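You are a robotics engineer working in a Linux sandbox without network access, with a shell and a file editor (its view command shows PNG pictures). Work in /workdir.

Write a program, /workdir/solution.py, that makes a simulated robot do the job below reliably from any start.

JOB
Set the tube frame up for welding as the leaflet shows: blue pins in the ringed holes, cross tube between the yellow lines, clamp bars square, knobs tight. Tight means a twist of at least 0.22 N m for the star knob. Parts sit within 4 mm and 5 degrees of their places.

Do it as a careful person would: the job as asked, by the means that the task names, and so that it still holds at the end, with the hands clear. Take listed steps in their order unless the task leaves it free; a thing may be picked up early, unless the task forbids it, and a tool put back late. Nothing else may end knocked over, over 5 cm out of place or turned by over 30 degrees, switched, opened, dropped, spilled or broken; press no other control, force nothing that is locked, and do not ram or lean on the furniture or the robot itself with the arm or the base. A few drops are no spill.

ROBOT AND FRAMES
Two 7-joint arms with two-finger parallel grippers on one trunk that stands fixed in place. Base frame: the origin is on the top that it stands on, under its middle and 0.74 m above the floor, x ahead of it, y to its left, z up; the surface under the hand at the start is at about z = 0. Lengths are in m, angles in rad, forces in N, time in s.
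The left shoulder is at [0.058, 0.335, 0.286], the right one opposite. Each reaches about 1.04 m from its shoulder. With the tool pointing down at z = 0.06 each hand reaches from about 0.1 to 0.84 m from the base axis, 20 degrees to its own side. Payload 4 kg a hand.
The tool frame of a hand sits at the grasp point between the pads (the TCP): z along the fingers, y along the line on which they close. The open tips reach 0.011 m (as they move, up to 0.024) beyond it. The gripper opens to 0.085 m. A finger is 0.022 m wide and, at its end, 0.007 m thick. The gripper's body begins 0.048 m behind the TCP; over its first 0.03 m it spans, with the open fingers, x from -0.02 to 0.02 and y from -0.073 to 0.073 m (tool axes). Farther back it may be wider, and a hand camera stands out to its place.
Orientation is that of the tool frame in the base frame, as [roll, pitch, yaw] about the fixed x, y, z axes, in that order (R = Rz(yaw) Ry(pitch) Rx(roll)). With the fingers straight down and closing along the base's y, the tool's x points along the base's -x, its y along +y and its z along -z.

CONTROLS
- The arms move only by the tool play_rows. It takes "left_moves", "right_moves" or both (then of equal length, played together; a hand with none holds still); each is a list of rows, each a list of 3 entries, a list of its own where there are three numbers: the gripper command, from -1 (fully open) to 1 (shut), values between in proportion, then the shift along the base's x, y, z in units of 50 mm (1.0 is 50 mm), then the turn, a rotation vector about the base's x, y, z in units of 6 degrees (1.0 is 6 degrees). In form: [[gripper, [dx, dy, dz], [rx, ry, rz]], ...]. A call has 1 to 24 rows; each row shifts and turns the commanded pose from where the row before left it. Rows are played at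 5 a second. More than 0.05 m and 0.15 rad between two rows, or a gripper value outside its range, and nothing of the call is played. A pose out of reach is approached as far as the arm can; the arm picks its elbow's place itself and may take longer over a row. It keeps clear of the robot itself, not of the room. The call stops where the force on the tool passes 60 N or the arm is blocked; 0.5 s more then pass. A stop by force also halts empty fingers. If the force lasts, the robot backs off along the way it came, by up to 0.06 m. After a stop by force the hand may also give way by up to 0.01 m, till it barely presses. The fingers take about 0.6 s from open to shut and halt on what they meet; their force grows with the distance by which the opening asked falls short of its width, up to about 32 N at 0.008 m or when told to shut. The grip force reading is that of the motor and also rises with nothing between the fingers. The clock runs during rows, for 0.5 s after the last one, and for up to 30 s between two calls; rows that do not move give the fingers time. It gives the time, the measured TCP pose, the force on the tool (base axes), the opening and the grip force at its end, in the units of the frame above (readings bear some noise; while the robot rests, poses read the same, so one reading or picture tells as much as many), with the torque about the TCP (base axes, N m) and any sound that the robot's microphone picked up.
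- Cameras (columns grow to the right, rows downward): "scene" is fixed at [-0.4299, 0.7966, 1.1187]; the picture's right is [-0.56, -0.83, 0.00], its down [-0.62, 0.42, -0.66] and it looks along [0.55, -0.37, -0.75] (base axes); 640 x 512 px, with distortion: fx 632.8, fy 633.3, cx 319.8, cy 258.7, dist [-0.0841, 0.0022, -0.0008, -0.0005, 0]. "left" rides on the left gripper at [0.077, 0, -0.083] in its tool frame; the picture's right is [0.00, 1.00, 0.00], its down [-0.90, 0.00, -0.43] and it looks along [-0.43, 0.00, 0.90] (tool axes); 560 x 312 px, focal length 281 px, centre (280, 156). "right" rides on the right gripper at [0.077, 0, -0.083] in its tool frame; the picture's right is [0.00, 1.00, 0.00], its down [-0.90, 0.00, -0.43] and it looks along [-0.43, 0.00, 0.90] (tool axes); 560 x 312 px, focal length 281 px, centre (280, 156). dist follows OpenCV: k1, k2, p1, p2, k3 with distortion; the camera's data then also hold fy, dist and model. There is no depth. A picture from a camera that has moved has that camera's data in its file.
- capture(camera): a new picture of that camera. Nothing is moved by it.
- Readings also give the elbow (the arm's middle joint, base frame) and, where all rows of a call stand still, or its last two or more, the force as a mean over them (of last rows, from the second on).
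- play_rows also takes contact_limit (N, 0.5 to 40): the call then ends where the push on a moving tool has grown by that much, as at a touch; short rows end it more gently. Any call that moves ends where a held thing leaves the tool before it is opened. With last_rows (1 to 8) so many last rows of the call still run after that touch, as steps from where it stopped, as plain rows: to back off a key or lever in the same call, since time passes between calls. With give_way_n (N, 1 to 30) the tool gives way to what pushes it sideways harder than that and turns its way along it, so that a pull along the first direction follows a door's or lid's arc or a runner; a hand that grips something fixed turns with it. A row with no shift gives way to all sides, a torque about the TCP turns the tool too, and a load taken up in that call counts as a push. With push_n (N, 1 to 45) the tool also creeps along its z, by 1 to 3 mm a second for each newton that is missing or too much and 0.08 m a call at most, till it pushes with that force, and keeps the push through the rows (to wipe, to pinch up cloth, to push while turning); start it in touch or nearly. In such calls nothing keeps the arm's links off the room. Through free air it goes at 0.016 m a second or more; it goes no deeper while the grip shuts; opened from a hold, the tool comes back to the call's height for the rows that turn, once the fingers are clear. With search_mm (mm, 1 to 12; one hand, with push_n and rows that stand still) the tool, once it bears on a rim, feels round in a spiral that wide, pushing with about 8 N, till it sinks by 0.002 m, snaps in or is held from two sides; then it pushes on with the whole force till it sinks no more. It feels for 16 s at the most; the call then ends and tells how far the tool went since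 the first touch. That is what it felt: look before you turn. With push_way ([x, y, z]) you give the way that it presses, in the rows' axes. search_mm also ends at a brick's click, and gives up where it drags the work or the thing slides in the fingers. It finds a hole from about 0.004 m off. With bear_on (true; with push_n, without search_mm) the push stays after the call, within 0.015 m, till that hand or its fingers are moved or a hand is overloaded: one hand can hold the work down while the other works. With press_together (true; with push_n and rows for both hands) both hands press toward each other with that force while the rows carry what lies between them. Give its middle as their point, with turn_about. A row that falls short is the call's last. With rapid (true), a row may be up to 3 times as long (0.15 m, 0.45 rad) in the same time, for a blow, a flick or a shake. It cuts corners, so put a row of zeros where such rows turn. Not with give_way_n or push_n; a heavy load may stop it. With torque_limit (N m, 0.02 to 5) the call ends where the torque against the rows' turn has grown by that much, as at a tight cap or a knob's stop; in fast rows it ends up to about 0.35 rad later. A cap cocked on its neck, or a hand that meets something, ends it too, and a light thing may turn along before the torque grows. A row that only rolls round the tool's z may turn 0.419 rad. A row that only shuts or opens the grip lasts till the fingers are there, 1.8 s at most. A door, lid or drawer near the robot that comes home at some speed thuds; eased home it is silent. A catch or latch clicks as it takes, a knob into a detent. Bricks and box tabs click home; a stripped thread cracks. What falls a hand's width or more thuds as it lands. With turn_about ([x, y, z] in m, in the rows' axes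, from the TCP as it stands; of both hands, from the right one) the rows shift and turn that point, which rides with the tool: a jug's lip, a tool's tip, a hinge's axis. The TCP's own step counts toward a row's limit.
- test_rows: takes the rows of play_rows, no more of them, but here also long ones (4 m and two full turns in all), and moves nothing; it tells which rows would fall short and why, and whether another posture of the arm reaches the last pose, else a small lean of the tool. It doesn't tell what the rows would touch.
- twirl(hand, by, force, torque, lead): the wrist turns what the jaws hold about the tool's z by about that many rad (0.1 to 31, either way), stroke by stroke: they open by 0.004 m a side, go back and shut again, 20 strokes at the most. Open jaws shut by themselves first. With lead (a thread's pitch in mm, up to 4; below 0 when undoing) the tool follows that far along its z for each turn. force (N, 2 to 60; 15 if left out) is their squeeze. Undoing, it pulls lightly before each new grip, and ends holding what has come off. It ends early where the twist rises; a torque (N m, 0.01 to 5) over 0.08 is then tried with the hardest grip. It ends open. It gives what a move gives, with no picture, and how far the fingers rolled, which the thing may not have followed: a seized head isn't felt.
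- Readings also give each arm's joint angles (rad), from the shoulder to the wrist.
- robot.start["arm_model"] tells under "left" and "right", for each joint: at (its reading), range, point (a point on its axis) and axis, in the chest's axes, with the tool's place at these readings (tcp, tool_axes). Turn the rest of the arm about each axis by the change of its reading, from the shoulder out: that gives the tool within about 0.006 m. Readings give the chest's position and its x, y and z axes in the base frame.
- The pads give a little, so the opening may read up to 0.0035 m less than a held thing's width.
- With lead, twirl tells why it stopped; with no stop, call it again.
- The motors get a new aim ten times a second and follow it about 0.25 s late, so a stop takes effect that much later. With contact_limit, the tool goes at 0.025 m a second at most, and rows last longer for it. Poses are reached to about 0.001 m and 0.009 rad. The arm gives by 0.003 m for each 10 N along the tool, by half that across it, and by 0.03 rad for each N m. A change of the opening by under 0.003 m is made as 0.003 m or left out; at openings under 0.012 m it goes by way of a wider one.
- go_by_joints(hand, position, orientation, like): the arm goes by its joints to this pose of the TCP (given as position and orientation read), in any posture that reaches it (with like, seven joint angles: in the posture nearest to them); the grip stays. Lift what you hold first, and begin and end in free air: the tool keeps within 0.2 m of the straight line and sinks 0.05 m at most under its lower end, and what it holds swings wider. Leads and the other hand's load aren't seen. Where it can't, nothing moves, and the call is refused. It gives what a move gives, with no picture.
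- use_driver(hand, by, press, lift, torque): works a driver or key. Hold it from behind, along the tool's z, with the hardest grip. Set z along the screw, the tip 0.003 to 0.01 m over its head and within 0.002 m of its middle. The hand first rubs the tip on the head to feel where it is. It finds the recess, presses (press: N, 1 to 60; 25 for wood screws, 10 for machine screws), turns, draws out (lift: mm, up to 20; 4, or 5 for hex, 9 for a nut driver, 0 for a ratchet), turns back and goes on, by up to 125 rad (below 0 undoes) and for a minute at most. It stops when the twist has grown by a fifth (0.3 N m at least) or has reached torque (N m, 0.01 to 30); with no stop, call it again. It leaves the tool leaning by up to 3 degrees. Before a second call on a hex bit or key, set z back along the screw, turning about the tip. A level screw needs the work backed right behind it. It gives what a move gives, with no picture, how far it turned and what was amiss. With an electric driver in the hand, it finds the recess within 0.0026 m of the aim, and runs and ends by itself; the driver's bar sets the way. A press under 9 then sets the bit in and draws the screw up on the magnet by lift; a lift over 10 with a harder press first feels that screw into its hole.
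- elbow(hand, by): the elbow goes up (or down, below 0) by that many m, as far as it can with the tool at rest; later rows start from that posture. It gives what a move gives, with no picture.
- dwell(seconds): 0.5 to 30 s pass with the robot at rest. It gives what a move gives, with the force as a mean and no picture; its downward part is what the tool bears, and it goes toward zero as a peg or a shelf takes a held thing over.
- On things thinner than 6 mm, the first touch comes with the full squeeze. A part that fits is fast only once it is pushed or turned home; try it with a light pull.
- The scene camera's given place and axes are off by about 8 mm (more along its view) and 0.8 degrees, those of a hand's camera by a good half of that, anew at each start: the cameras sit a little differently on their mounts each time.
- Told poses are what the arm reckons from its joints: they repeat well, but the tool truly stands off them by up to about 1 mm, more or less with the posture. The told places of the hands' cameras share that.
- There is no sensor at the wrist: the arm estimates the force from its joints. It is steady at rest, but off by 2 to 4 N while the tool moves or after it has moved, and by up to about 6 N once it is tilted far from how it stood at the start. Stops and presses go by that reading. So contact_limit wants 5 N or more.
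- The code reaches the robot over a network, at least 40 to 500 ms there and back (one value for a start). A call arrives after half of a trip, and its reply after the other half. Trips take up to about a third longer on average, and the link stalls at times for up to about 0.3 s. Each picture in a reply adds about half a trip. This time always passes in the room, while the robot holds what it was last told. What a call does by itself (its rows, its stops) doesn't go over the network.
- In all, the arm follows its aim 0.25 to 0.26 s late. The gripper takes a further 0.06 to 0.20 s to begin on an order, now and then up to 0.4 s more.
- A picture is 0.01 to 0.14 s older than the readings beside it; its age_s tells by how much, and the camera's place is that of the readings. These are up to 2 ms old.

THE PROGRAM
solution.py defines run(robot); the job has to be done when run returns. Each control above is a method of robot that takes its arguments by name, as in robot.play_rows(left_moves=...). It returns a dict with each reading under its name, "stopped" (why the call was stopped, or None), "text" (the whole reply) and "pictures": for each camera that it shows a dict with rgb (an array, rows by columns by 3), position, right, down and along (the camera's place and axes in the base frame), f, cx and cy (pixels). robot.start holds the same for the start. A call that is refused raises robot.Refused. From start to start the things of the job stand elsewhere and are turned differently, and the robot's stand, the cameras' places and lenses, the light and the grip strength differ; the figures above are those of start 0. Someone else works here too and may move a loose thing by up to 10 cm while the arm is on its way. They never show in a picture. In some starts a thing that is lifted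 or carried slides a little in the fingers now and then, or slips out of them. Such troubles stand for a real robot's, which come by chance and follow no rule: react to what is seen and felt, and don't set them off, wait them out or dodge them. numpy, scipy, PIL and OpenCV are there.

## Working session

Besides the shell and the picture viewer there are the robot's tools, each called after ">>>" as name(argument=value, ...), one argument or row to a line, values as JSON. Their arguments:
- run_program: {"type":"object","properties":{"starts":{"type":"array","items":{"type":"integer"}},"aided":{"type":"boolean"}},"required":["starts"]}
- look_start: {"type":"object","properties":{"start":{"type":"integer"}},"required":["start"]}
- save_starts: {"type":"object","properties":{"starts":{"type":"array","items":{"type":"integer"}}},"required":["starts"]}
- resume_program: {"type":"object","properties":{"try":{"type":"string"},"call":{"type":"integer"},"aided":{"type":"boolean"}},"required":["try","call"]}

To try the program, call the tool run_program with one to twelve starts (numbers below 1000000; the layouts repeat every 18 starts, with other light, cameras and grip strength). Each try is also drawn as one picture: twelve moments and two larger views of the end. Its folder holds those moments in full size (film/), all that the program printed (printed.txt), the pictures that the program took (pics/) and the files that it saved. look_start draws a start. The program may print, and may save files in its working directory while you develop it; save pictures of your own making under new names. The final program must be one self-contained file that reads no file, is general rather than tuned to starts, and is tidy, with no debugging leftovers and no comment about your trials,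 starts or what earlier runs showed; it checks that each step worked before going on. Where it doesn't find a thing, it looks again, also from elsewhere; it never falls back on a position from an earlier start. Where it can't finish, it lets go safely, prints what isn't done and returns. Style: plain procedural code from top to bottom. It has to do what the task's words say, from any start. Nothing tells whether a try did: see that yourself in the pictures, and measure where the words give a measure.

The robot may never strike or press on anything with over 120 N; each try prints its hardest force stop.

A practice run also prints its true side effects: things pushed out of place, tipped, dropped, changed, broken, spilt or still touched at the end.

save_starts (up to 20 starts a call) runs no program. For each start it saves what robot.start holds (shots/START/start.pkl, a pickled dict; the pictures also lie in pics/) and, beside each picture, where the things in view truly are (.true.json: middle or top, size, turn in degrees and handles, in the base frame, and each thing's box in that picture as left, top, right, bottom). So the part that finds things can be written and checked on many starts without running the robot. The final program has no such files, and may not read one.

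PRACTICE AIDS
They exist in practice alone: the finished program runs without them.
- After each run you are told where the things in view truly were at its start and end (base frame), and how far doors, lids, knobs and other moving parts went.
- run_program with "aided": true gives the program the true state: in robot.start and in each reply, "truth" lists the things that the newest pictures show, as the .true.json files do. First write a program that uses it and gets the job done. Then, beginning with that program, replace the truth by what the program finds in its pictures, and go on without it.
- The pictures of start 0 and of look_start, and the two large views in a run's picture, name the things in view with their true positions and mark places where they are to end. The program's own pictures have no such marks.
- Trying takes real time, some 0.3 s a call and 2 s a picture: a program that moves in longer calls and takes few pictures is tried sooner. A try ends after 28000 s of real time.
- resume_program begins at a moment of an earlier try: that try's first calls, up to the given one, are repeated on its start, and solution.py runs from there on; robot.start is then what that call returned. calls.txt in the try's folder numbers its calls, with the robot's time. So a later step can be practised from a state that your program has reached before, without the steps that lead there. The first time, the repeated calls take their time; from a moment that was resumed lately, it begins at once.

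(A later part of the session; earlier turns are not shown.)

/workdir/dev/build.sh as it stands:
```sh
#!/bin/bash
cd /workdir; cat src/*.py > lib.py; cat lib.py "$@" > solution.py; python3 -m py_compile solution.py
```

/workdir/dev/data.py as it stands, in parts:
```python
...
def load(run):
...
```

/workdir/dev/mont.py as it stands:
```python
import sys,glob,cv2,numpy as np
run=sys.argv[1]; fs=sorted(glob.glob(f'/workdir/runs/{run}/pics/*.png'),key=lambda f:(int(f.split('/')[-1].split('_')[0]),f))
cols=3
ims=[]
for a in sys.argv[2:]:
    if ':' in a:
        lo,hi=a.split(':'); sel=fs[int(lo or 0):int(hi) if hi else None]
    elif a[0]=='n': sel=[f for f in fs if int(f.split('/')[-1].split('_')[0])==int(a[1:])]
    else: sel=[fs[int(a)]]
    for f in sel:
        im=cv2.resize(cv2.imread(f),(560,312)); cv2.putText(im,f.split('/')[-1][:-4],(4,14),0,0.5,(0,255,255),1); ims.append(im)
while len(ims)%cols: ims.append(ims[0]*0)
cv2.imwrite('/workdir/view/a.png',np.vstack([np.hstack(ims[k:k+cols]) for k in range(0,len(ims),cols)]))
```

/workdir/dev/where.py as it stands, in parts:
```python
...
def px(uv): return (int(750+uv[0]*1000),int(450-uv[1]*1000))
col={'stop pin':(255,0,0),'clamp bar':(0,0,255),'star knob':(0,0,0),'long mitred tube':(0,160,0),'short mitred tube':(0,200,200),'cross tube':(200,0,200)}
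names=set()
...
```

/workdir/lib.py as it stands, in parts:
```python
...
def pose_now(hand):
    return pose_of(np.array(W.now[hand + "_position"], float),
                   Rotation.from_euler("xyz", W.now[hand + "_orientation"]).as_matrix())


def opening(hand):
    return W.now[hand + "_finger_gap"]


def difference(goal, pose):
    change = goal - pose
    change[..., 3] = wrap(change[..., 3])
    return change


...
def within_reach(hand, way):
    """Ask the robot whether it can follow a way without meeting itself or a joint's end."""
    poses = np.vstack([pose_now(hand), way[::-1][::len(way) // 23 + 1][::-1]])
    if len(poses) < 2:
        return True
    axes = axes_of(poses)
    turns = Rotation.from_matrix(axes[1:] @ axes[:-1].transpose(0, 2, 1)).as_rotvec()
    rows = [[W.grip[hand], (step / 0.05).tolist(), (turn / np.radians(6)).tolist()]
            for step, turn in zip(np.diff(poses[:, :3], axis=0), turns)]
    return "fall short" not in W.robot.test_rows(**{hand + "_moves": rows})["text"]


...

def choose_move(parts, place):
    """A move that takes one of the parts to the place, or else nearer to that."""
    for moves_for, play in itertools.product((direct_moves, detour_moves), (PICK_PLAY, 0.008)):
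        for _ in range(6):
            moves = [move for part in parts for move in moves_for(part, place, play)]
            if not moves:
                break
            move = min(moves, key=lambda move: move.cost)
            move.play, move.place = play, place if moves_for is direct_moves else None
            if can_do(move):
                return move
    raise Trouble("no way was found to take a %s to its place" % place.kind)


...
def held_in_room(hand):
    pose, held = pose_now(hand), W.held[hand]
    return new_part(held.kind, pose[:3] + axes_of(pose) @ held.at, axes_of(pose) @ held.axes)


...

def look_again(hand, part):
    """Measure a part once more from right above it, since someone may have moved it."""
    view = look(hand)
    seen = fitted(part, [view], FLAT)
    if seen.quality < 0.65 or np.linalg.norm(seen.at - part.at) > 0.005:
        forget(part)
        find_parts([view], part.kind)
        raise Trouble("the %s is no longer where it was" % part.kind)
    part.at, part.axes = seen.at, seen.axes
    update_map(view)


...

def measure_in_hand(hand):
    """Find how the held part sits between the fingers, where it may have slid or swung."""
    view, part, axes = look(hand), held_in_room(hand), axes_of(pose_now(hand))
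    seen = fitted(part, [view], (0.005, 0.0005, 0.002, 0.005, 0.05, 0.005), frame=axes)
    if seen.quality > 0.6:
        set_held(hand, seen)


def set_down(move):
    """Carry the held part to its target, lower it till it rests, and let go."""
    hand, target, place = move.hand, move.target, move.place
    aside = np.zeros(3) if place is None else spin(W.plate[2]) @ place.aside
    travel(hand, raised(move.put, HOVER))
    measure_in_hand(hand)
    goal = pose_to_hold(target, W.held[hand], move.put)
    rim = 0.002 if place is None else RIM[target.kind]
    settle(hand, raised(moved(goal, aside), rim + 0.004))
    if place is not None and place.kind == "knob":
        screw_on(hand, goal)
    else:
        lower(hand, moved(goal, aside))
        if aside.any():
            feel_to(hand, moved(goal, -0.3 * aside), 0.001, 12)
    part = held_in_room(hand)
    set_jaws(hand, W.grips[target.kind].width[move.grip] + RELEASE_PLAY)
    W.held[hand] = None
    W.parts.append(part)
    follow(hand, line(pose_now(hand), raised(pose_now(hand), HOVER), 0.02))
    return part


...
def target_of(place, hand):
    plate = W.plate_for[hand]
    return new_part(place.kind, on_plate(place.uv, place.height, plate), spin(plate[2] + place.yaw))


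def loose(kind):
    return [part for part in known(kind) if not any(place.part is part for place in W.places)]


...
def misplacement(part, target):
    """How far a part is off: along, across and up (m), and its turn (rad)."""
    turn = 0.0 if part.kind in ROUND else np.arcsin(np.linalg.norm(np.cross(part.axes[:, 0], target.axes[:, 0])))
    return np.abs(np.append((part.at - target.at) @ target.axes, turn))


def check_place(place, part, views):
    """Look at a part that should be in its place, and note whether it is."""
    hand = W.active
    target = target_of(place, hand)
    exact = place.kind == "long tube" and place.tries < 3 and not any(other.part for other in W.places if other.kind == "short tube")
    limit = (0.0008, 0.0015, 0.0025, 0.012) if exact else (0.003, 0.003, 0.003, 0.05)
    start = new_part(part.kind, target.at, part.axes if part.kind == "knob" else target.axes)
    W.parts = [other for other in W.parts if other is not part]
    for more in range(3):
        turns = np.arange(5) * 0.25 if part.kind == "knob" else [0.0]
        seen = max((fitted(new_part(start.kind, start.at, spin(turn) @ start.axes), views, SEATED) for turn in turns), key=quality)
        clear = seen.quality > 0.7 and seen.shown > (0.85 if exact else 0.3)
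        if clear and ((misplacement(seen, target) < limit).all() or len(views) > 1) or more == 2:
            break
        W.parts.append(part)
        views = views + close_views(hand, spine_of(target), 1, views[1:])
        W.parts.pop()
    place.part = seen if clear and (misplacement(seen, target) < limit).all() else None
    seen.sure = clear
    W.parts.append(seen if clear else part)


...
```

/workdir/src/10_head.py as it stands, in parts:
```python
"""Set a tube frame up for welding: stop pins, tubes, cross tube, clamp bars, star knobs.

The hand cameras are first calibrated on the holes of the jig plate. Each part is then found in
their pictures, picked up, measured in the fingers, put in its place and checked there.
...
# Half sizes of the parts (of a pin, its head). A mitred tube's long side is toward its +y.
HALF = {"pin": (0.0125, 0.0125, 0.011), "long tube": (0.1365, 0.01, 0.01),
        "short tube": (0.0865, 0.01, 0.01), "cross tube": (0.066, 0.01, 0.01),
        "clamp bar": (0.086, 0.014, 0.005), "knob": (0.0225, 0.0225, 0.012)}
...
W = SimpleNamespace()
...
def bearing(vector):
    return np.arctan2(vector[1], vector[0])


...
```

View /workdir/start0/pics/000_scene.png

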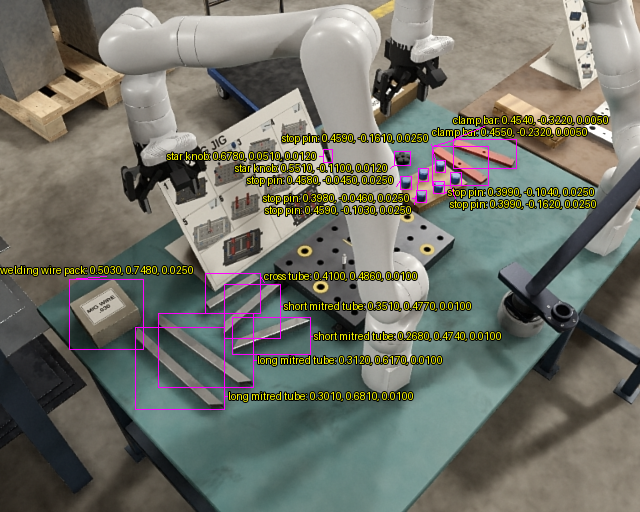

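```bash
cd /workdir; cat > dev/log.py <<'EOF'


# ---- dev logging (not part of the final program)
import pickle, time, traceback, sys
np.set_printoptions(precision=4,suppress=True,linewidth=170)
KIND={'stop pin':'pin','long mitred tube':'long tube','short mitred tube':'short tube','cross tube':'cross tube','clamp bar':'clamp bar','star knob':'knob'}
D=SimpleNamespace(n=0,truth=[],pics=0,depth=0,views=[])
def P(p): 
    if p is None: return 'None'
    return '%s at %s yaw %.1f up %.3f q%.2f s%.2f%s'%(p.kind,np.round(p.at,4),np.degrees(bearing(p.axes[:,0])),p.axes[2,2],p.quality,p.shown,' sure' if p.sure else '')+T(p)
def T(p):
    c=[t for t in D.truth if KIND.get(t['name'])==p.kind]
    if not c: return ''
    t=min(c,key=lambda t:np.linalg.norm(np.array(t['centre'])-p.at))
    mid=p.at-(0.008*p.axes[:,2] if p.kind=='pin' else 0)
    return ' | err %s mm tilt %s yaw %s'%(np.round((mid-t['centre'])*1000,1),t['tilt'],t['yaw'])
def L(*a): print('[%d %.0fs p%d]'%(D.n,W.now['t'],D.pics),*a)
class Spy:
    def __init__(s,r): s.r=r; s.start=r.start; s.Refused=r.Refused
    def __getattr__(s,name):
        f=getattr(s.r,name)
        def g(**k):
            D.n+=1
            try: out=f(**k)
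            except s.r.Refused as e: L('REFUSED',name,str(e)[:300]); raise
            if name=='capture': D.pics+=1
            if out.get('truth'): D.truth=out['truth']
            if out.get('stopped') and 'changed by as much' not in out['stopped']: L('   stop',name,out['stopped'][:150])
            snd=[l for l in out['text'].split('\n') if not l.startswith(('left_','right_','chest','t:','left j','right j')) and l.strip()]
            if name=='test_rows':
                if 'fall short' in out['text']: L('   test_rows',out['text'][:300].replace('\n',' '))
            elif name!='capture' and any(w in ' '.join(snd) for w in ('sound','thud','short','click','crack','felt','heard')): L('   text',name,' '.join(snd)[:400])
            return out
        return g
def wrapf(name,before=None,after=None):
    f=globals()[name]
    def g(*a,**k):
        if before: before(*a,**k)
        t0=time.process_time(); out=f(*a,**k); D.dt=time.process_time()-t0
        if after: after(out,*a,**k)
        return out
    globals()[name]=g
wrapf('calibrate',after=lambda o,h:L('calibrated',h,W.plate,W.mount[h]))
wrapf('survey',after=lambda o:[L('survey leaflet',W.leaflet)]+[L('  ',P(p)) for p in W.parts])
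wrapf('choose_move',after=lambda m,ps,pl:L('MOVE',pl.kind,pl.uv,m.hand,'cost %.2f'%m.cost,'pick',m.pick,'put',m.put,'play',m.play,'direct' if m.place else 'DETOUR','cpu %.1f'%D.dt))
wrapf('look_again',after=lambda o,h,p:L('  again',P(p)))
wrapf('pick_up',after=lambda o,m:L('  picked gap',opening(m.hand),'held',W.held[m.hand].at))
def _mb(h): D.h0=W.held[h]
wrapf('measure_in_hand',before=_mb,after=lambda o,h:L('  in hand',np.round((W.held[h].at-D.h0.at)*1000,1),'turn',np.round(np.degrees(Rotation.from_matrix(W.held[h].axes@D.h0.axes.T).as_rotvec()),1),'' if W.held[h] is not D.h0 else 'NOT SEEN',P(held_in_room(h))))
wrapf('lower',after=lambda o,h,g,*a:L('  lowered',np.round(difference(pose_now(h),g)*1000,1),W.now[h+'_force']))
wrapf('screw_on',after=lambda o,h,g,*a:L('  screwed',np.round(difference(pose_now(h),g)*1000,1),W.now['text'][-200:].replace('\n',' ') if 0 else ''))
wrapf('check_place',after=lambda o,pl,*a:L('  check','OK' if pl.part else 'BAD',np.round(misplacement(W.parts[-1],target_of(pl,W.active))*1000,1),P(W.parts[-1])))
wrapf('examine',before=lambda p:L('examine',P(p)),after=lambda o,p:[L('   ->',P(q)) for q in loose(p.kind)])
wrapf('search',before=lambda k:L('search',k))
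wrapf('recover',before=lambda h:L('recover',h,pose_now(h),opening(h)))
_run=run
def run(robot):
    try: _run(Spy(robot))
    except BaseException: traceback.print_exc(file=sys.stdout)
    L('END cpu %.0f'%time.process_time())
    print(' '*3000)
EOF
dev/build.sh dev/log.py
```

```text
(no output)
```

>>> run_program(
  starts=[19],
  aided=true,
)

```text
start 19: the program ran to its end; ended at 2325 s after 1238 calls; force stops 0; side effects: none; picture: runs/011_start19/film.png
truly, at the start (base frame, m): stop pin middle [0.394, -0.104, 0.025], turned -109.0 degrees; stop pin middle [0.375, -0.158, 0.025], turned -109.0 degrees; stop pin middle [0.355, -0.213, 0.025], turned -109.0 degrees; stop pin middle [0.45, -0.124, 0.025], turned -109.0 degrees; stop pin middle [0.431, -0.178, 0.025], turned -109.0 degrees; stop pin middle [0.412, -0.233, 0.025], turned -109.0 degrees; long mitred tube middle [0.499, 0.549, 0.01], turned -12.0 degrees; short mitred tube middle [0.387, 0.427, 0.01], turned -88.0 degrees; clamp bar middle [0.218, -0.225, 0.005], turned -76.0 degrees; long mitred tube middle [0.545, 0.653, 0.01], turned -11.0 degrees; short mitred tube middle [0.52, 0.41, 0.01], turned -83.0 degrees; clamp bar middle [0.301, -0.38, 0.005], turned -92.0 degrees; cross tube middle [0.596, 0.4, 0.01], turned -110.0 degrees; star knob middle [0.54, -0.164, 0.012], turned -94.0 degrees; star knob middle [0.554, -0.246, 0.012], turned -93.0 degrees; beech pin block middle [0.403, -0.168, 0.011], turned -109.0 degrees
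truly, at the end (base frame, m): stop pin middle [0.303, 0.259, 0.039], turned -75.0 degrees; stop pin middle [0.412, 0.287, 0.039], turned -53.0 degrees; stop pin middle [0.26, 0.064, 0.039], turned -97.0 degrees; stop pin middle [0.498, 0.216, 0.039], turned -76.0 degrees; stop pin middle [0.456, 0.021, 0.039], turned -98.0 degrees; stop pin middle [0.348, -0.007, 0.039], turned -94.0 degrees; long mitred tube middle [0.455, 0.124, 0.046], turned 78.0 degrees; short mitred tube middle [0.406, 0.264, 0.046], turned 168.0 degrees; clamp bar middle [0.396, 0.214, 0.061], turned -91.0 degrees; long mitred tube middle [0.303, 0.155, 0.046], turned -102.0 degrees; short mitred tube middle [0.351, 0.015, 0.046], turned -12.0 degrees; clamp bar middle [0.394, 0.212, 0.071], turned -101.0 degrees; cross tube middle [0.378, 0.14, 0.046], turned 167.0 degrees; star knob middle [0.54, -0.164, 0.012], turned -94.0 degrees; star knob middle [0.554, -0.246, 0.012], turned -93.0 degrees; oilstone case middle [0.227, -0.564, 0.023], turned -106.0 degrees
```

```bash
cd /workdir; cut -c1-230 runs/011_start19/printed.txt | head -130
```

```text
[17 30s p8] calibrated right [ 0.3794  0.1396 -1.7843] [ 0.0013  0.0019 -0.0041 -0.0046  0.0069 -0.001 ]
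[44 83s p19] calibrated left [ 0.3792  0.1397 -1.7827] [ 0.0008 -0.0051  0.0044 -0.0022 -0.0088 -0.0051]
[53 99s p22] survey leaflet [ 0.6848  0.1027 -1.7145  0.21    0.0965  0.167   0.      1.732 ]
[53 99s p22]    pin at [ 0.4502 -0.1235  0.033 ] yaw -0.0 up 1.000 q1.00 s1.00 sure | err [0.2 0.5 0. ] mm tilt 0 yaw -109.0
[53 99s p22]    pin at [ 0.3547 -0.2129  0.033 ] yaw -0.0 up 1.000 q1.00 s1.00 sure | err [-0.3  0.1 -0. ] mm tilt 0 yaw -109.0
[53 99s p22]    pin at [ 0.4115 -0.2331  0.033 ] yaw -0.0 up 1.000 q1.00 s1.00 sure | err [-0.5 -0.1 -0. ] mm tilt 0 yaw -109.0
[53 99s p22]    pin at [ 0.3742 -0.1579  0.033 ] yaw -0.0 up 1.000 q1.00 s1.00 sure | err [-0.8  0.1 -0. ] mm tilt 0 yaw -109.0
[53 99s p22]    pin at [ 0.4309 -0.1783  0.033 ] yaw -0.0 up 1.000 q1.00 s1.00 sure | err [-0.1 -0.3 -0. ] mm tilt 0 yaw -109.0
[53 99s p22]    pin at [ 0.3933 -0.1033  0.033 ] yaw -0.0 up 1.000 q1.00 s1.00 sure | err [-0.7  0.7  0. ] mm tilt 0 yaw -109.0
[53 99s p22]    clamp bar at [ 0.218  -0.2248  0.005 ] yaw -166.1 up 1.000 q1.00 s1.00 sure | err [0.  0.2 0. ] mm tilt 0 yaw -76.0
[53 99s p22]    clamp bar at [ 0.3013 -0.3796  0.005 ] yaw 178.1 up 1.000 q0.99 s1.00 sure | err [0.3 0.4 0. ] mm tilt 0 yaw -92.0
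[53 99s p22]    knob at [ 0.5395 -0.1628  0.012 ] yaw -21.5 up 1.000 q1.00 s1.00 sure | err [-0.5  1.2  0. ] mm tilt 0 yaw -94.0
[53 99s p22]    knob at [ 0.5531 -0.2451  0.012 ] yaw -20.5 up 1.000 q1.00 s1.00 sure | err [-0.9  0.9 -0. ] mm tilt 0 yaw -93.0
[53 99s p22]    short tube at [0.3867 0.4262 0.01  ] yaw 92.1 up 1.000 q1.00 s1.00 sure | err [-0.3 -0.8  0. ] mm tilt 0 yaw -88.0
[53 99s p22]    short tube at [0.52   0.4104 0.01  ] yaw 96.7 up 1.000 q1.00 s1.00 sure | err [-0.   0.4 -0. ] mm tilt 0 yaw -83.0
[53 99s p22]    long tube at [0.4981 0.5489 0.01  ] yaw 167.8 up 1.000 q0.99 s1.00 sure | err [-0.9 -0.1 -0. ] mm tilt 0 yaw -12.0
[53 99s p22]    long tube at [0.5441 0.6531 0.01  ] yaw 169.6 up 1.000 q0.95 s1.00 sure | err [-0.9  0.1  0. ] mm tilt 0 yaw -11.0
[53 99s p22]    cross tube at [0.5952 0.4004 0.01  ] yaw -110.0 up 1.000 q0.89 s1.00 sure | err [-0.8  0.4 -0. ] mm tilt 0 yaw -110.0
[54 99s p22] MOVE pin [-0.15  0.  ] left cost 0.09 pick [ 0.3775 -0.1579  0.0514  3.1415  0.2    -0.    ] put [ 0.4127  0.2891  0.0654 -2.1754  0.2     0.    ] play 0.016 direct cpu 0.6
[58 111s p23]   again pin at [ 0.3743 -0.1583  0.033 ] yaw -1.3 up 1.000 q1.00 s1.00 sure | err [-0.7 -0.3 -0. ] mm tilt 0 yaw -109.0
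[62 118s p23]   picked gap 0.0248 held [0.0004 0.     0.0191]
[64 123s p24]   in hand [-0.8 -0.1  0.7] turn [ 0. -0. -0.]  pin at [0.41   0.2858 0.116 ] yaw -124.9 up 1.000 q0.00 s0.00 | err [-1.1 -0.2 -1. ] mm tilt 0 yaw -54.0
[70 133s p24]   lowered [-0.1 -0.7 -0.5  3.1 -0.5 -1.7] [-2.2, 0.3, 5.3]
[73 137s p25]   check OK [0.1 0.3 0.  0. ] pin at [0.4111 0.2864 0.047 ] yaw -104.6 up 1.000 q1.00 s1.00 sure | err [-0.9 -0.6 -0. ] mm tilt 0 yaw -53.0
[74 137s p25] MOVE pin [-0.1  0.1] left cost 0.00 pick [ 0.4502 -0.1235  0.0497 -0.0001  0.      0.    ] put [ 0.498   0.2165  0.0637  0.5735 -0.      0.    ] play 0.016 direct cpu 0.5
[78 150s p26]   again pin at [ 0.4506 -0.1238  0.033 ] yaw 2.7 up 1.000 q1.00 s1.00 sure | err [0.6 0.2 0. ] mm tilt 0 yaw -109.0
[85 162s p26]   picked gap 0.0248 held [-0.0006  0.      0.017 ]
[87 165s p27]   in hand [-0.4 -0.   2.2] turn [-0.  -0.6  0. ]  pin at [0.4989 0.2176 0.1149] yaw 33.0 up 1.000 q0.00 s0.00 | err [ 0.   0.7 -2.1] mm tilt 1 yaw -76.0
[91 173s p27]   lowered [ 0.4 -0.1 -2.  -5.9 -1.9 -1.5] [2.6, 0.1, -0.3]
[94 176s p28]   check OK [0.  0.7 0.  0. ] pin at [0.4987 0.2163 0.047 ] yaw -102.2 up 1.000 q0.94 s1.00 sure | err [0.7 0.3 0. ] mm tilt 0 yaw -76.0
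[95 176s p28] MOVE pin [-0.1 -0.1] left cost 0.10 pick [ 0.3957 -0.1056  0.0514  2.3561  0.2    -0.    ] put [0.3057 0.2578 0.0654 2.9297 0.2    0.    ] play 0.016 direct cpu 0.4
[98 183s p29]   again pin at [ 0.3937 -0.1034  0.033 ] yaw 0.9 up 1.000 q1.00 s1.00 sure | err [-0.3  0.6  0. ] mm tilt 0 yaw -109.0
[106 196s p29]   picked gap 0.0248 held [0.0006 0.     0.0191]
[108 200s p30]   in hand [-0.2  0.1  1.2] turn [-0.  -0.3  0. ]  pin at [0.3013 0.2591 0.1149] yaw 167.8 up 1.000 q0.00 s0.00 | err [-1.7  0.1 -1.1] mm tilt 0 yaw -76.0
[114 210s p30]   lowered [-0.1  0.2 -0.9 -1.1  6.6 -3.5] [-2.0, -0.5, -2.1]
[117 213s p31]   check OK [0.1 0.1 0.  0. ] pin at [0.3024 0.2585 0.047 ] yaw -103.5 up 1.000 q1.00 s1.00 sure | err [-0.6 -0.5 -0. ] mm tilt 0 yaw -76.0
[118 213s p31] MOVE pin [0.1 0.1] left cost 0.00 pick [ 0.4309 -0.1783  0.0497  3.1415 -0.     -0.    ] put [ 0.4559  0.0209  0.0637 -2.9608 -0.      0.    ] play 0.016 direct cpu 0.4
[121 220s p32]   again pin at [ 0.431  -0.1783  0.033 ] yaw -1.9 up 1.000 q1.00 s1.00 sure | err [-0.  -0.3 -0. ] mm tilt 0 yaw -109.0
[125 227s p32]   picked gap 0.0248 held [0.0001 0.     0.0173]
[127 230s p33]   in hand [-0.5  0.1  0.9] turn [ 0.  -0.3 -0. ]  pin at [0.4552 0.0207 0.1152] yaw -169.6 up 1.000 q0.00 s0.00 | err [-0.8  0.7 -0.8] mm tilt 0 yaw -99.0
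[129 235s p33]   lowered [-0.3 -0.2 -0.6  4.5 -1.2  0.4] [-1.1, 0.7, 1.8]
[132 238s p34]   check OK [0.5 0.3 0.  0. ] pin at [0.4555 0.0205 0.047 ] yaw -100.7 up 1.000 q1.00 s1.00 sure | err [-0.5 -0.5  0. ] mm tilt 0 yaw -98.0
[133 238s p34] MOVE pin [ 0.1 -0.1] left cost 0.09 pick [ 0.358  -0.2129  0.0514 -0.0001 -0.2     0.    ] put [ 0.2637  0.0636  0.0654  0.1808 -0.2    -0.    ] play 0.016 direct cpu 0.2
[137 250s p35]   again pin at [ 0.3553 -0.2133  0.033 ] yaw 0.1 up 1.000 q1.00 s1.00 sure | err [ 0.3 -0.3 -0. ] mm tilt 0 yaw -109.0
[142 258s p35]   picked gap 0.0248 held [-0.0006  0.      0.0193]
[144 262s p36]   in hand [0.2 0.1 0.8] turn [ 0.  -0.5  0. ]  pin at [0.2601 0.063  0.1161] yaw 10.4 up 1.000 q0.00 s0.00 | err [ 0.2 -0.   0.1] mm tilt 1 yaw -98.0
[147 268s p36]   lowered [ 0.1  0.3 -0.4  0.5  2.8 -3.6] [-0.8, 2.2, 4.0]
[150 271s p37]   check OK [0.2 0.5 0.  0. ] pin at [0.261  0.0631 0.047 ] yaw -103.6 up 1.000 q1.00 s1.00 sure | err [-0.   0.1  0. ] mm tilt 0 yaw -99.0
[151 271s p37] MOVE pin [0.15 0.  ] left cost 0.07 pick [ 0.4115 -0.2331  0.0497  1.9635  0.     -0.    ] put [ 0.3477 -0.0069  0.0637  2.1443 -0.      0.    ] play 0.016 direct cpu 0.1
[154 279s p38]   again pin at [ 0.4116 -0.2328  0.033 ] yaw -0.9 up 1.000 q1.00 s1.00 sure | err [-0.4  0.2 -0. ] mm tilt 0 yaw -109.0
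[158 286s p38]   picked gap 0.0248 held [-0.0007  0.      0.0171]
[160 289s p39]   in hand [-0.1  0.1  1.1] turn [-0.  -0.5  0. ]  pin at [ 0.3468 -0.0056  0.1156] yaw 122.4 up 1.000 q0.00 s0.00 | err [-0.3  0.5 -0.4] mm tilt 0 yaw -99.0
[166 299s p39]   lowered [ 0.1 -0.  -1.   0.3  1.2 -5.6] [-1.4, 2.3, 2.9]
[169 302s p40]   check OK [0.  0.1 0.  0. ] pin at [ 0.3478 -0.0069  0.047 ] yaw -101.3 up 1.000 q1.00 s1.00 sure | err [-0.2  0.1 -0. ] mm tilt 0 yaw -98.0
[170 302s p40] MOVE long tube (0, 0.0775) left cost 0.10 pick [ 0.4981  0.5489  0.0278  2.9284 -0.      0.    ] put [ 0.455   0.1234  0.0638 -1.7827 -0.      0.    ] play 0.016 direct cpu 0.1
[173 310s p41]   again long tube at [0.4967 0.5489 0.01  ] yaw 167.8 up 1.000 q0.99 s1.00 sure | err [-2.3 -0.1 -0. ] mm tilt 0 yaw -12.0
[177 317s p41]   picked gap 0.0201 held [-0.0001  0.      0.0185]
[179 322s p42]   in hand [0. 0. 0.] turn [0. 0. 0.] NOT SEEN long tube at [0.4548 0.1235 0.1155] yaw -101.9 up 1.000 q0.00 s0.00 | err [-1.2 -1.5 -0.5] mm tilt 0 yaw 78.0
[184 331s p42]   lowered [ 0.3 -0.5 -0.2 -5.9 -2.   0.6] [0.6, 1.1, -0.8]
[191 341s p44]   check BAD [2.2 0.2 0.2 3.3] long tube at [0.4553 0.1256 0.0462] yaw -102.0 up 1.000 q0.97 s0.98 sure | err [-0.7 -0.4  0.2] mm tilt 0 yaw 78.0
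[192 341s p44] MOVE long tube (0, 0.0775) left cost 0.00 pick [ 0.4553  0.1256  0.0639 -1.7794 -0.     -0.    ] put [ 0.455   0.1234  0.0638 -1.7827 -0.      0.    ] play 0.016 direct cpu 0.0
[195 348s p45]   again long tube at [0.4555 0.1254 0.0462] yaw -102.0 up 1.000 q0.97 s0.98 sure | err [-0.5 -0.6  0.2] mm tilt 0 yaw 78.0
[201 358s p45]   picked gap 0.0201 held [-0.0003  0.      0.0177]
[203 359s p46]   in hand [0. 0. 0.] turn [0. 0. 0.] NOT SEEN long tube at [0.4554 0.1229 0.1163] yaw -102.2 up 1.000 q0.00 s0.00 | err [-0.6 -1.1  0.3] mm tilt 0 yaw 78.0
[209 370s p46]   lowered [-0.1  0.1  0.3 -0.9  5.   0.6] [0.7, 1.2, 0.7]
[216 380s p48]   check OK [0.4 0.4 0.2 0.3] long tube at [0.4546 0.1239 0.0462] yaw -102.1 up 1.000 q0.98 s0.96 sure | err [-0.4 -0.1  0.2] mm tilt 0 yaw 78.0
[217 380s p48] MOVE long tube (0, -0.0775) left cost 0.23 pick [ 0.5476  0.6524  0.0295 -0.182  -0.2     0.    ] put [ 0.3027  0.1526  0.0655 -1.7827 -0.2     0.    ] play 0.016 direct cpu 0.1
[221 391s p49]   again long tube at [0.5441 0.6533 0.01  ] yaw 169.7 up 1.000 q0.95 s1.00 sure | err [-0.9  0.3  0. ] mm tilt 0 yaw -11.0
[225 398s p49]   picked gap 0.0201 held [-0.0007 -0.      0.0206]
[227 404s p50]   in hand [ 0.2  0.2 -0.1] turn [-0.   0.2  0.1]  long tube at [0.3036 0.1555 0.1157] yaw 77.9 up 1.000 q0.00 s0.00 | err [0.6 0.5 0.7] mm tilt 0 yaw -102.0
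[233 414s p50]   lowered [-0.   0.   0.6 -1.3  0.   1.4] [0.8, 0.8, 3.7]
[240 425s p52]   check BAD [2.3 0.4 0.1 1. ] long tube at [0.3034 0.1537 0.0461] yaw 77.8 up 1.000 q1.00 s0.95 sure | err [-0.6 -1.3  0.1] mm tilt 0 yaw -102.0
[242 431s p52]    test_rows right hand would fall short: row 17, 18, 19, 20, 21, 22 (row 17: joint 1 at its end (1 is at the shoulder); short by 0.031 m and 0.105 rad; another posture of the arm reaches the last pose)
[244 433s p52] MOVE long tube (0, -0.0775) left cost 0.43 pick [ 0.2973  0.1258  0.0655 -1.7837 -0.2    -0.    ] put [ 0.2974  0.1281  0.0655 -1.7827 -0.2     0.    ] play 0.016 direct cpu 0.1
[247 440s p53]   again long tube at [0.3033 0.1529 0.0461] yaw 77.7 up 1.000 q1.00 s0.95 sure | err [-0.7 -2.1  0.1] mm tilt 0 yaw -102.0
[251 448s p53]   picked gap 0.0201 held [ 0.0242 -0.      0.0246]
[253 449s p54]   in hand [-0.1 -0.3  0.1] turn [-0.  -0.2 -0.1]  long tube at [0.3033 0.1562 0.1153] yaw 78.0 up 1.000 q0.00 s0.00 | err [-0.7 -1.8 -0.7] mm tilt 0 yaw -102.0
[257 457s p54]   lowered [ 0.4 -0.7  0.1  0.  -2.4 -0.3] [-0.5, 0.8, 2.0]
[267 470s p57]   check BAD [1.2 0.3 0.1 4.2] long tube at [0.3034 0.1573 0.0461] yaw 77.6 up 1.000 q1.00 s0.94 sure | err [-0.6 -0.7  0.1] mm tilt 0 yaw -102.0
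[268 470s p57] MOVE long tube (0, -0.0775) left cost 0.30 pick [0.2973 0.1294 0.0655 1.3547 0.1995 0.    ] put [0.2974 0.1281 0.0655 1.3589 0.2    0.    ] play 0.016 direct cpu 0.0
[271 478s p58]   again long tube at [0.3035 0.1582 0.0461] yaw 77.9 up 1.000 q1.00 s0.94 sure | err [-0.5  0.2  0.1] mm tilt 0 yaw -102.0
[279 491s p58]   picked gap 0.0201 held [-0.0245  0.      0.0247]
[281 492s p59]   in hand [-0.1  0.2 -0. ] turn [ 0.  -0.1  0. ]  long tube at [0.3036 0.1562 0.1157] yaw 77.9 up 1.000 q0.00 s0.00 | err [-0.4  0.2  0.7] mm tilt 0 yaw -102.0
[283 498s p59]   lowered [ 0.1  0.   0.1 -6.8  4.4 -0.6] [-0.4, -0.9, 1.1]
[287 503s p60]   check OK [0.4 0.  0.  2.6] long tube at [0.3033 0.1556 0.046 ] yaw 78.0 up 1.000 q1.00 s0.63 sure | err [-0.7  0.6  0. ] mm tilt 0 yaw -102.0
[288 503s p60] MOVE short tube (0.1275, 0) left cost 0.34 pick [ 0.5249  0.3686  0.0278  1.6878  0.     -0.    ] put [ 0.3934  0.0062  0.0638  2.9297 -0.      0.    ] play 0.016 direct cpu 0.1
[291 509s p61]   again short tube at [0.5196 0.4095 0.01  ] yaw 96.6 up 1.000 q1.00 s1.00 sure | err [-0.4 -0.5  0. ] mm tilt 0 yaw -83.0
[296 518s p61]   picked gap 0.0201 held [-0.0422  0.      0.0177]
[298 522s p62]   in hand [ 0.3 -0.   0.2] turn [-0.   0.1 -0. ]  short tube at [0.3534 0.0151 0.1163] yaw 167.7 up 1.000 q0.00 s0.00 | err [1.4 0.1 0.3] mm tilt 1 yaw -12.0
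[301 530s p62]   lowered [ 0.2 -0.1  0.1  1.  -4.3  6.7] [-0.9, 3.2, 3.4]
[304 533s p63]   check OK [0.6 0.7 0.  5.9] short tube at [0.3529 0.0143 0.046 ] yaw 167.5 up 1.000 q1.00 s0.65 sure | err [ 1.9 -0.7 -0. ] mm tilt 0 yaw -12.0
[305 533s p63] MOVE short tube (-0.1275, 0) left cost 0.57 pick [ 0.385   0.4717  0.0295 -1.5343  0.2    -0.    ] put [0.4506 0.2548 0.0655 2.9297 0.2    0.    ] play 0.016 direct cpu 0.0
[308 540s p64]   again short tube at [0.3857 0.4281 0.01  ] yaw 92.1 up 1.000 q1.00 s1.00 sure | err [-1.3  1.1  0. ] mm tilt 0 yaw -88.0
[312 548s p64]   picked gap 0.0201 held [-0.0405  0.      0.0282]
[314 553s p65]   in hand [-0.3 -0.1  0.4] turn [-0.   0.3  0. ]  short tube at [0.4056 0.2636 0.1158] yaw -11.7 up 1.000 q0.00 s0.00 | err [-0.4  0.6 -1.2] mm tilt 0 yaw 168.0
[316 559s p65]   lowered [ 0.6  0.2 -0.2 -1.1 -2.5  0.5] [-2.0, -0.3, 2.5]
[319 563s p66]   check OK [ 0.1  0.1  0.  11.1] short tube at [0.4062 0.2644 0.046 ] yaw -11.5 up 1.000 q0.87 s0.46 sure | err [ 0.2  0.4 -0. ] mm tilt 0 yaw 168.0
[320 563s p66] MOVE cross tube (0, 0) left cost 0.12 pick [ 0.5964  0.4037  0.0295 -1.9194  0.2     0.    ] put [0.3827 0.139  0.0655 2.9297 0.2    0.    ] play 0.016 direct cpu 0.0
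[323 569s p67]   again cross tube at [0.5948 0.4008 0.01  ] yaw -110.2 up 1.000 q0.89 s1.00 sure | err [-1.2  0.8  0. ] mm tilt 0 yaw -110.0
[328 578s p67]   picked gap 0.0201 held [0.0005 0.     0.0201]
[330 582s p68]   in hand [1.1 0.1 0.7] turn [ 0.   0.3 -0. ]  cross tube at [0.3799 0.1391 0.1147] yaw 168.0 up 1.000 q0.00 s0.00 | err [ 0.9  0.1 -0.3] mm tilt 0 yaw 168.0
[335 592s p68]   lowered [-0.2 -0.1 -0.7 -5.5 -2.8 -0.5] [-0.5, 0.8, 3.1]
[338 595s p69]   check OK [ 0.7  0.4  0.  20.3] cross tube at [0.3785 0.1395 0.046 ] yaw -11.0 up 1.000 q0.79 s0.73 sure | err [ 0.5 -0.5 -0. ] mm tilt 0 yaw 167.0
[339 595s p69] MOVE clamp bar [-0.075  0.   ] left cost 0.14 pick [ 0.2222 -0.2238  0.0272 -2.8982  0.2    -0.    ] put [0.3992 0.2122 0.0832 2.9297 0.2    0.    ] play 0.016 direct cpu 0.1
[342 601s p70]   again clamp bar at [ 0.2185 -0.225   0.005 ] yaw -165.7 up 1.000 q1.00 s1.00 sure | err [0.5 0.  0. ] mm tilt 0 yaw -76.0
[346 608s p70]   picked gap 0.0281 held [-0.0001  0.      0.023 ]
[348 613s p71]   in hand [0.1 0.4 0.3] turn [ 0.  -0.   0.2]  clamp bar at [0.3941 0.2122 0.1296] yaw -12.1 up 1.000 q0.00 s0.00 | err [-0.9  0.2 -0.4] mm tilt 1 yaw -102.0
[354 624s p71]   lowered [ 0.5 -0.3 -0.3 -0.9  0.8  0.5] [0.3, -0.3, -0.4]
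[363 635s p74]   check BAD [0.5 0.2 0.3 1.1] clamp bar at [0.3955 0.2127 0.0607] yaw -12.2 up 1.000 q0.00 s0.00 | err [-0.5 -0.3 -0.3] mm tilt 0 yaw -102.0
[363 635s p74] examine clamp bar at [0.3955 0.2127 0.0607] yaw -12.2 up 1.000 q0.00 s0.00 | err [-0.5 -0.3 -0.3] mm tilt 0 yaw -102.0
[369 640s p76]    -> clamp bar at [ 0.3013 -0.3796  0.005 ] yaw 178.1 up 1.000 q0.99 s1.00 sure | err [0.3 0.4 0. ] mm tilt 0 yaw -92.0
[369 640s p76]    -> clamp bar at [0.3964 0.2126 0.061 ] yaw -12.0 up 1.000 q0.72 s0.94 sure | err [ 0.4 -0.4  0. ] mm tilt 0 yaw -102.0
[370 640s p76] MOVE clamp bar [-0.075  0.   ] left cost 0.09 pick [ 0.4006  0.2117  0.0832  2.932   0.2    -0.    ] put [0.3992 0.2122 0.0832 2.9297 0.2    0.    ] play 0.016 direct cpu 0.1
the clamp bar is no longer where it was
[373 648s p77] recover left [ 0.4002  0.2113  0.154   2.9306  0.197  -0.0036] 0.0446
[375 651s p77] examine clamp bar at [0.4014 0.2117 0.0685] yaw 167.8 up 0.999 q0.88 s0.76 | err [ 5.4 -1.3  7.5] mm tilt 0 yaw -102.0
[381 658s p79]    -> clamp bar at [ 0.3013 -0.3796  0.005 ] yaw 178.1 up 1.000 q0.99 s1.00 sure | err [0.3 0.4 0. ] mm tilt 0 yaw -92.0
[383 663s p79] MOVE clamp bar [-0.075  0.   ] right cost 0.58 pick [ 0.3106 -0.3799  0.0279  3.1081  0.4    -0.    ] put [ 0.3863  0.2148  0.0839 -0.2135  0.4    -0.    ] play 0.016 direct cpu 0.1
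[387 672s p80]   again clamp bar at [ 0.301  -0.3797  0.005 ] yaw 178.1 up 1.000 q0.99 s1.00 sure | err [0.  0.3 0. ] mm tilt 0 yaw -92.0
[395 684s p80]   picked gap 0.0281 held [0.0007 0.     0.0244]
[396 684s p80]    text play_rows right hand out of reach, approached as far as the arm can: row 20 (row 20: joint 1 at its end (1 is at the shoulder); short by 0.023 m and 0.087 rad)
[397 689s p80]    text play_rows right hand out of reach, approached as far as the arm can: row 1 (row 1: joint 1 at its end (1 is at the shoulder); short by 0.025 m and 0.087 rad)
the right hand fell short
[397 690s p80] recover right [ 0.4782 -0.1554  0.1305 -1.5066  0.396   0.0076] 0.0281
[401 700s p80] examine clamp bar at [ 0.4786 -0.1655  0.0269] yaw 93.5 up 1.000 q0.00 s0.00 | err [-16.4  -3.5  21.9] mm tilt 0 yaw -10.0
[408 712s p82]    -> clamp bar at [ 0.4948 -0.162   0.005 ] yaw -100.1 up 1.000 q1.00 s1.00 sure | err [-0.2 -0.   0. ] mm tilt 0 yaw -10.0
[409 712s p82] MOVE clamp bar [-0.075  0.   ] right cost 0.53 pick [ 0.4868 -0.207   0.0272  1.3946 -0.2    -0.    ] put [ 0.44    0.2032  0.0832  2.9281 -0.2     0.    ] play 0.016 direct cpu 0.1
[413 726s p83]   again clamp bar at [ 0.4948 -0.1623  0.005 ] yaw -100.3 up 1.000 q1.00 s1.00 sure | err [-0.2 -0.3  0. ] mm tilt 0 yaw -10.0
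[420 737s p83]   picked gap 0.0281 held [-0.0492  0.      0.0132]
[421 737s p83]    text play_rows right hand out of reach, approached as far as the arm can: row 6 (row 6: joint 1 at its end (1 is at the shoulder); short by 0.011 m and 0.035 rad)
```

View /workdir/runs/011_start19/film.png

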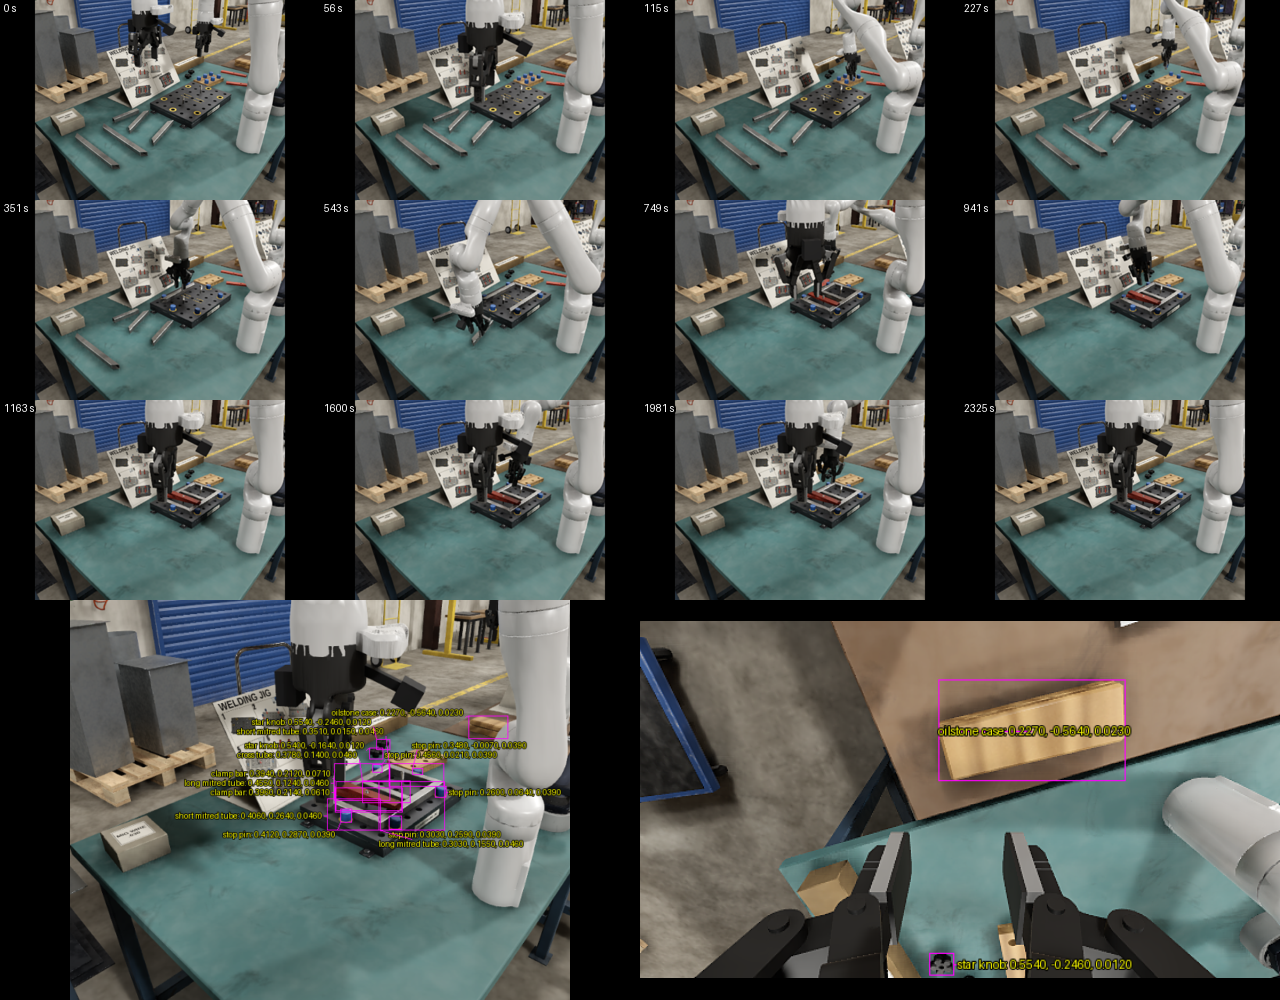

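```bash
cd /workdir; ls runs/011_start19/pics | head -5; ls runs/011_start19; sed -n 1,6p runs/011_start19/calls.txt | cut -c1-300; python3 dev/mont.py 011_start19 72:81; python3 - <<'EOF'
import pickle
s=pickle.load(open('/workdir/shots/0/start.pkl','rb'))
for h in ('left','right'):
    m=s['arm_model'][h]
    print(h,{k:v for k,v in m.items()})
EOF
```

```text
000_left.json
000_left.png
000_right.json
000_right.png
000_scene.json
calls.txt
film
film.png
pics
printed.txt
solution.py
1 2.5 s play_rows
2 4.5 s play_rows
3 4.8 s capture
4 7.1 s play_rows
5 7.5 s capture
6 9.8 s play_rows
left {'at': [-0.2913, 0.29025, 0.42446, 1.4186, -0.11886, 1.45822, -2.42705], 'range': [[-3.05433, 3.05433], [-2.19911, 2.19911], [-3.05433, 3.05433], [0.03491, 2.53073], [-3.05433, 3.05433], [-2.04204, 2.04204], [-3.05433, 3.05433]], 'point': [[0.06, 0.33, -0.1283], [0.0585, 0.3351, 0.0], [0.1143, 0.3585, 0.2016], [0.176, 0.371, 0.4025], [0.3367, 0.5017, 0.3783], [0.4164, 0.5704, 0.3663], [0.4165, 0.5703, 0.1989]], 'axis': [[0.0, 0.0, -1.0], [-0.2872, 0.9579, 0.0], [0.2741, 0.0822, 0.9582], [-0.6398, 0.7595, 0.1179], [0.7513, 0.6503, -0.1125], [-0.6545, 0.7561, 0.0], [-0.0001, -0.0001, -1.0]], 'slides': [False, False, False, False, False, False, False], 'tcp': [0.4165, 0.5703, 0.0568], 'tool_axes': [[-1.0, 0.0011, 0.0001], [0.0011, 1.0, -0.0001], [-0.0001, -0.0001, -1.0]]}
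right {'at': [0.92188, 0.48014, 0.01553, 1.0102, -0.00733, 1.65143, 2.2328], 'range': [[-3.05433, 3.05433], [-2.19911, 2.19911], [-3.05433, 3.05433], [0.03491, 2.53073], [-3.05433, 3.05433], [-2.04204, 2.04204], [-3.05433, 3.05433]], 'point': [[0.06, -0.33, -0.1283], [0.0643, -0.3332, 0.0], [0.1281, -0.2597, 0.1866], [0.1818, -0.1783, 0.3732], [0.3045, -0.0105, 0.3899], [0.3693, 0.0728, 0.3984], [0.3691, 0.073, 0.2309]], 'axis': [[0.0, 0.0, 1.0], [-0.7967, 0.6044, 0.0], [-0.2792, -0.3681, -0.8869], [-0.7883, 0.6152, -0.0072], [-0.6128, -0.7861, -0.0804], [-0.7887, 0.6148, 0.0001], [0.0002, 0.0, 1.0]], 'slides': [False, False, False, False, False, False, False], 'tcp': [0.3691, 0.073, 0.0889], 'tool_axes': [[-1.0, 0.0002, 0.0002], [0.0002, 1.0, 0.0], [-0.0002, 0.0, -1.0]]}
```

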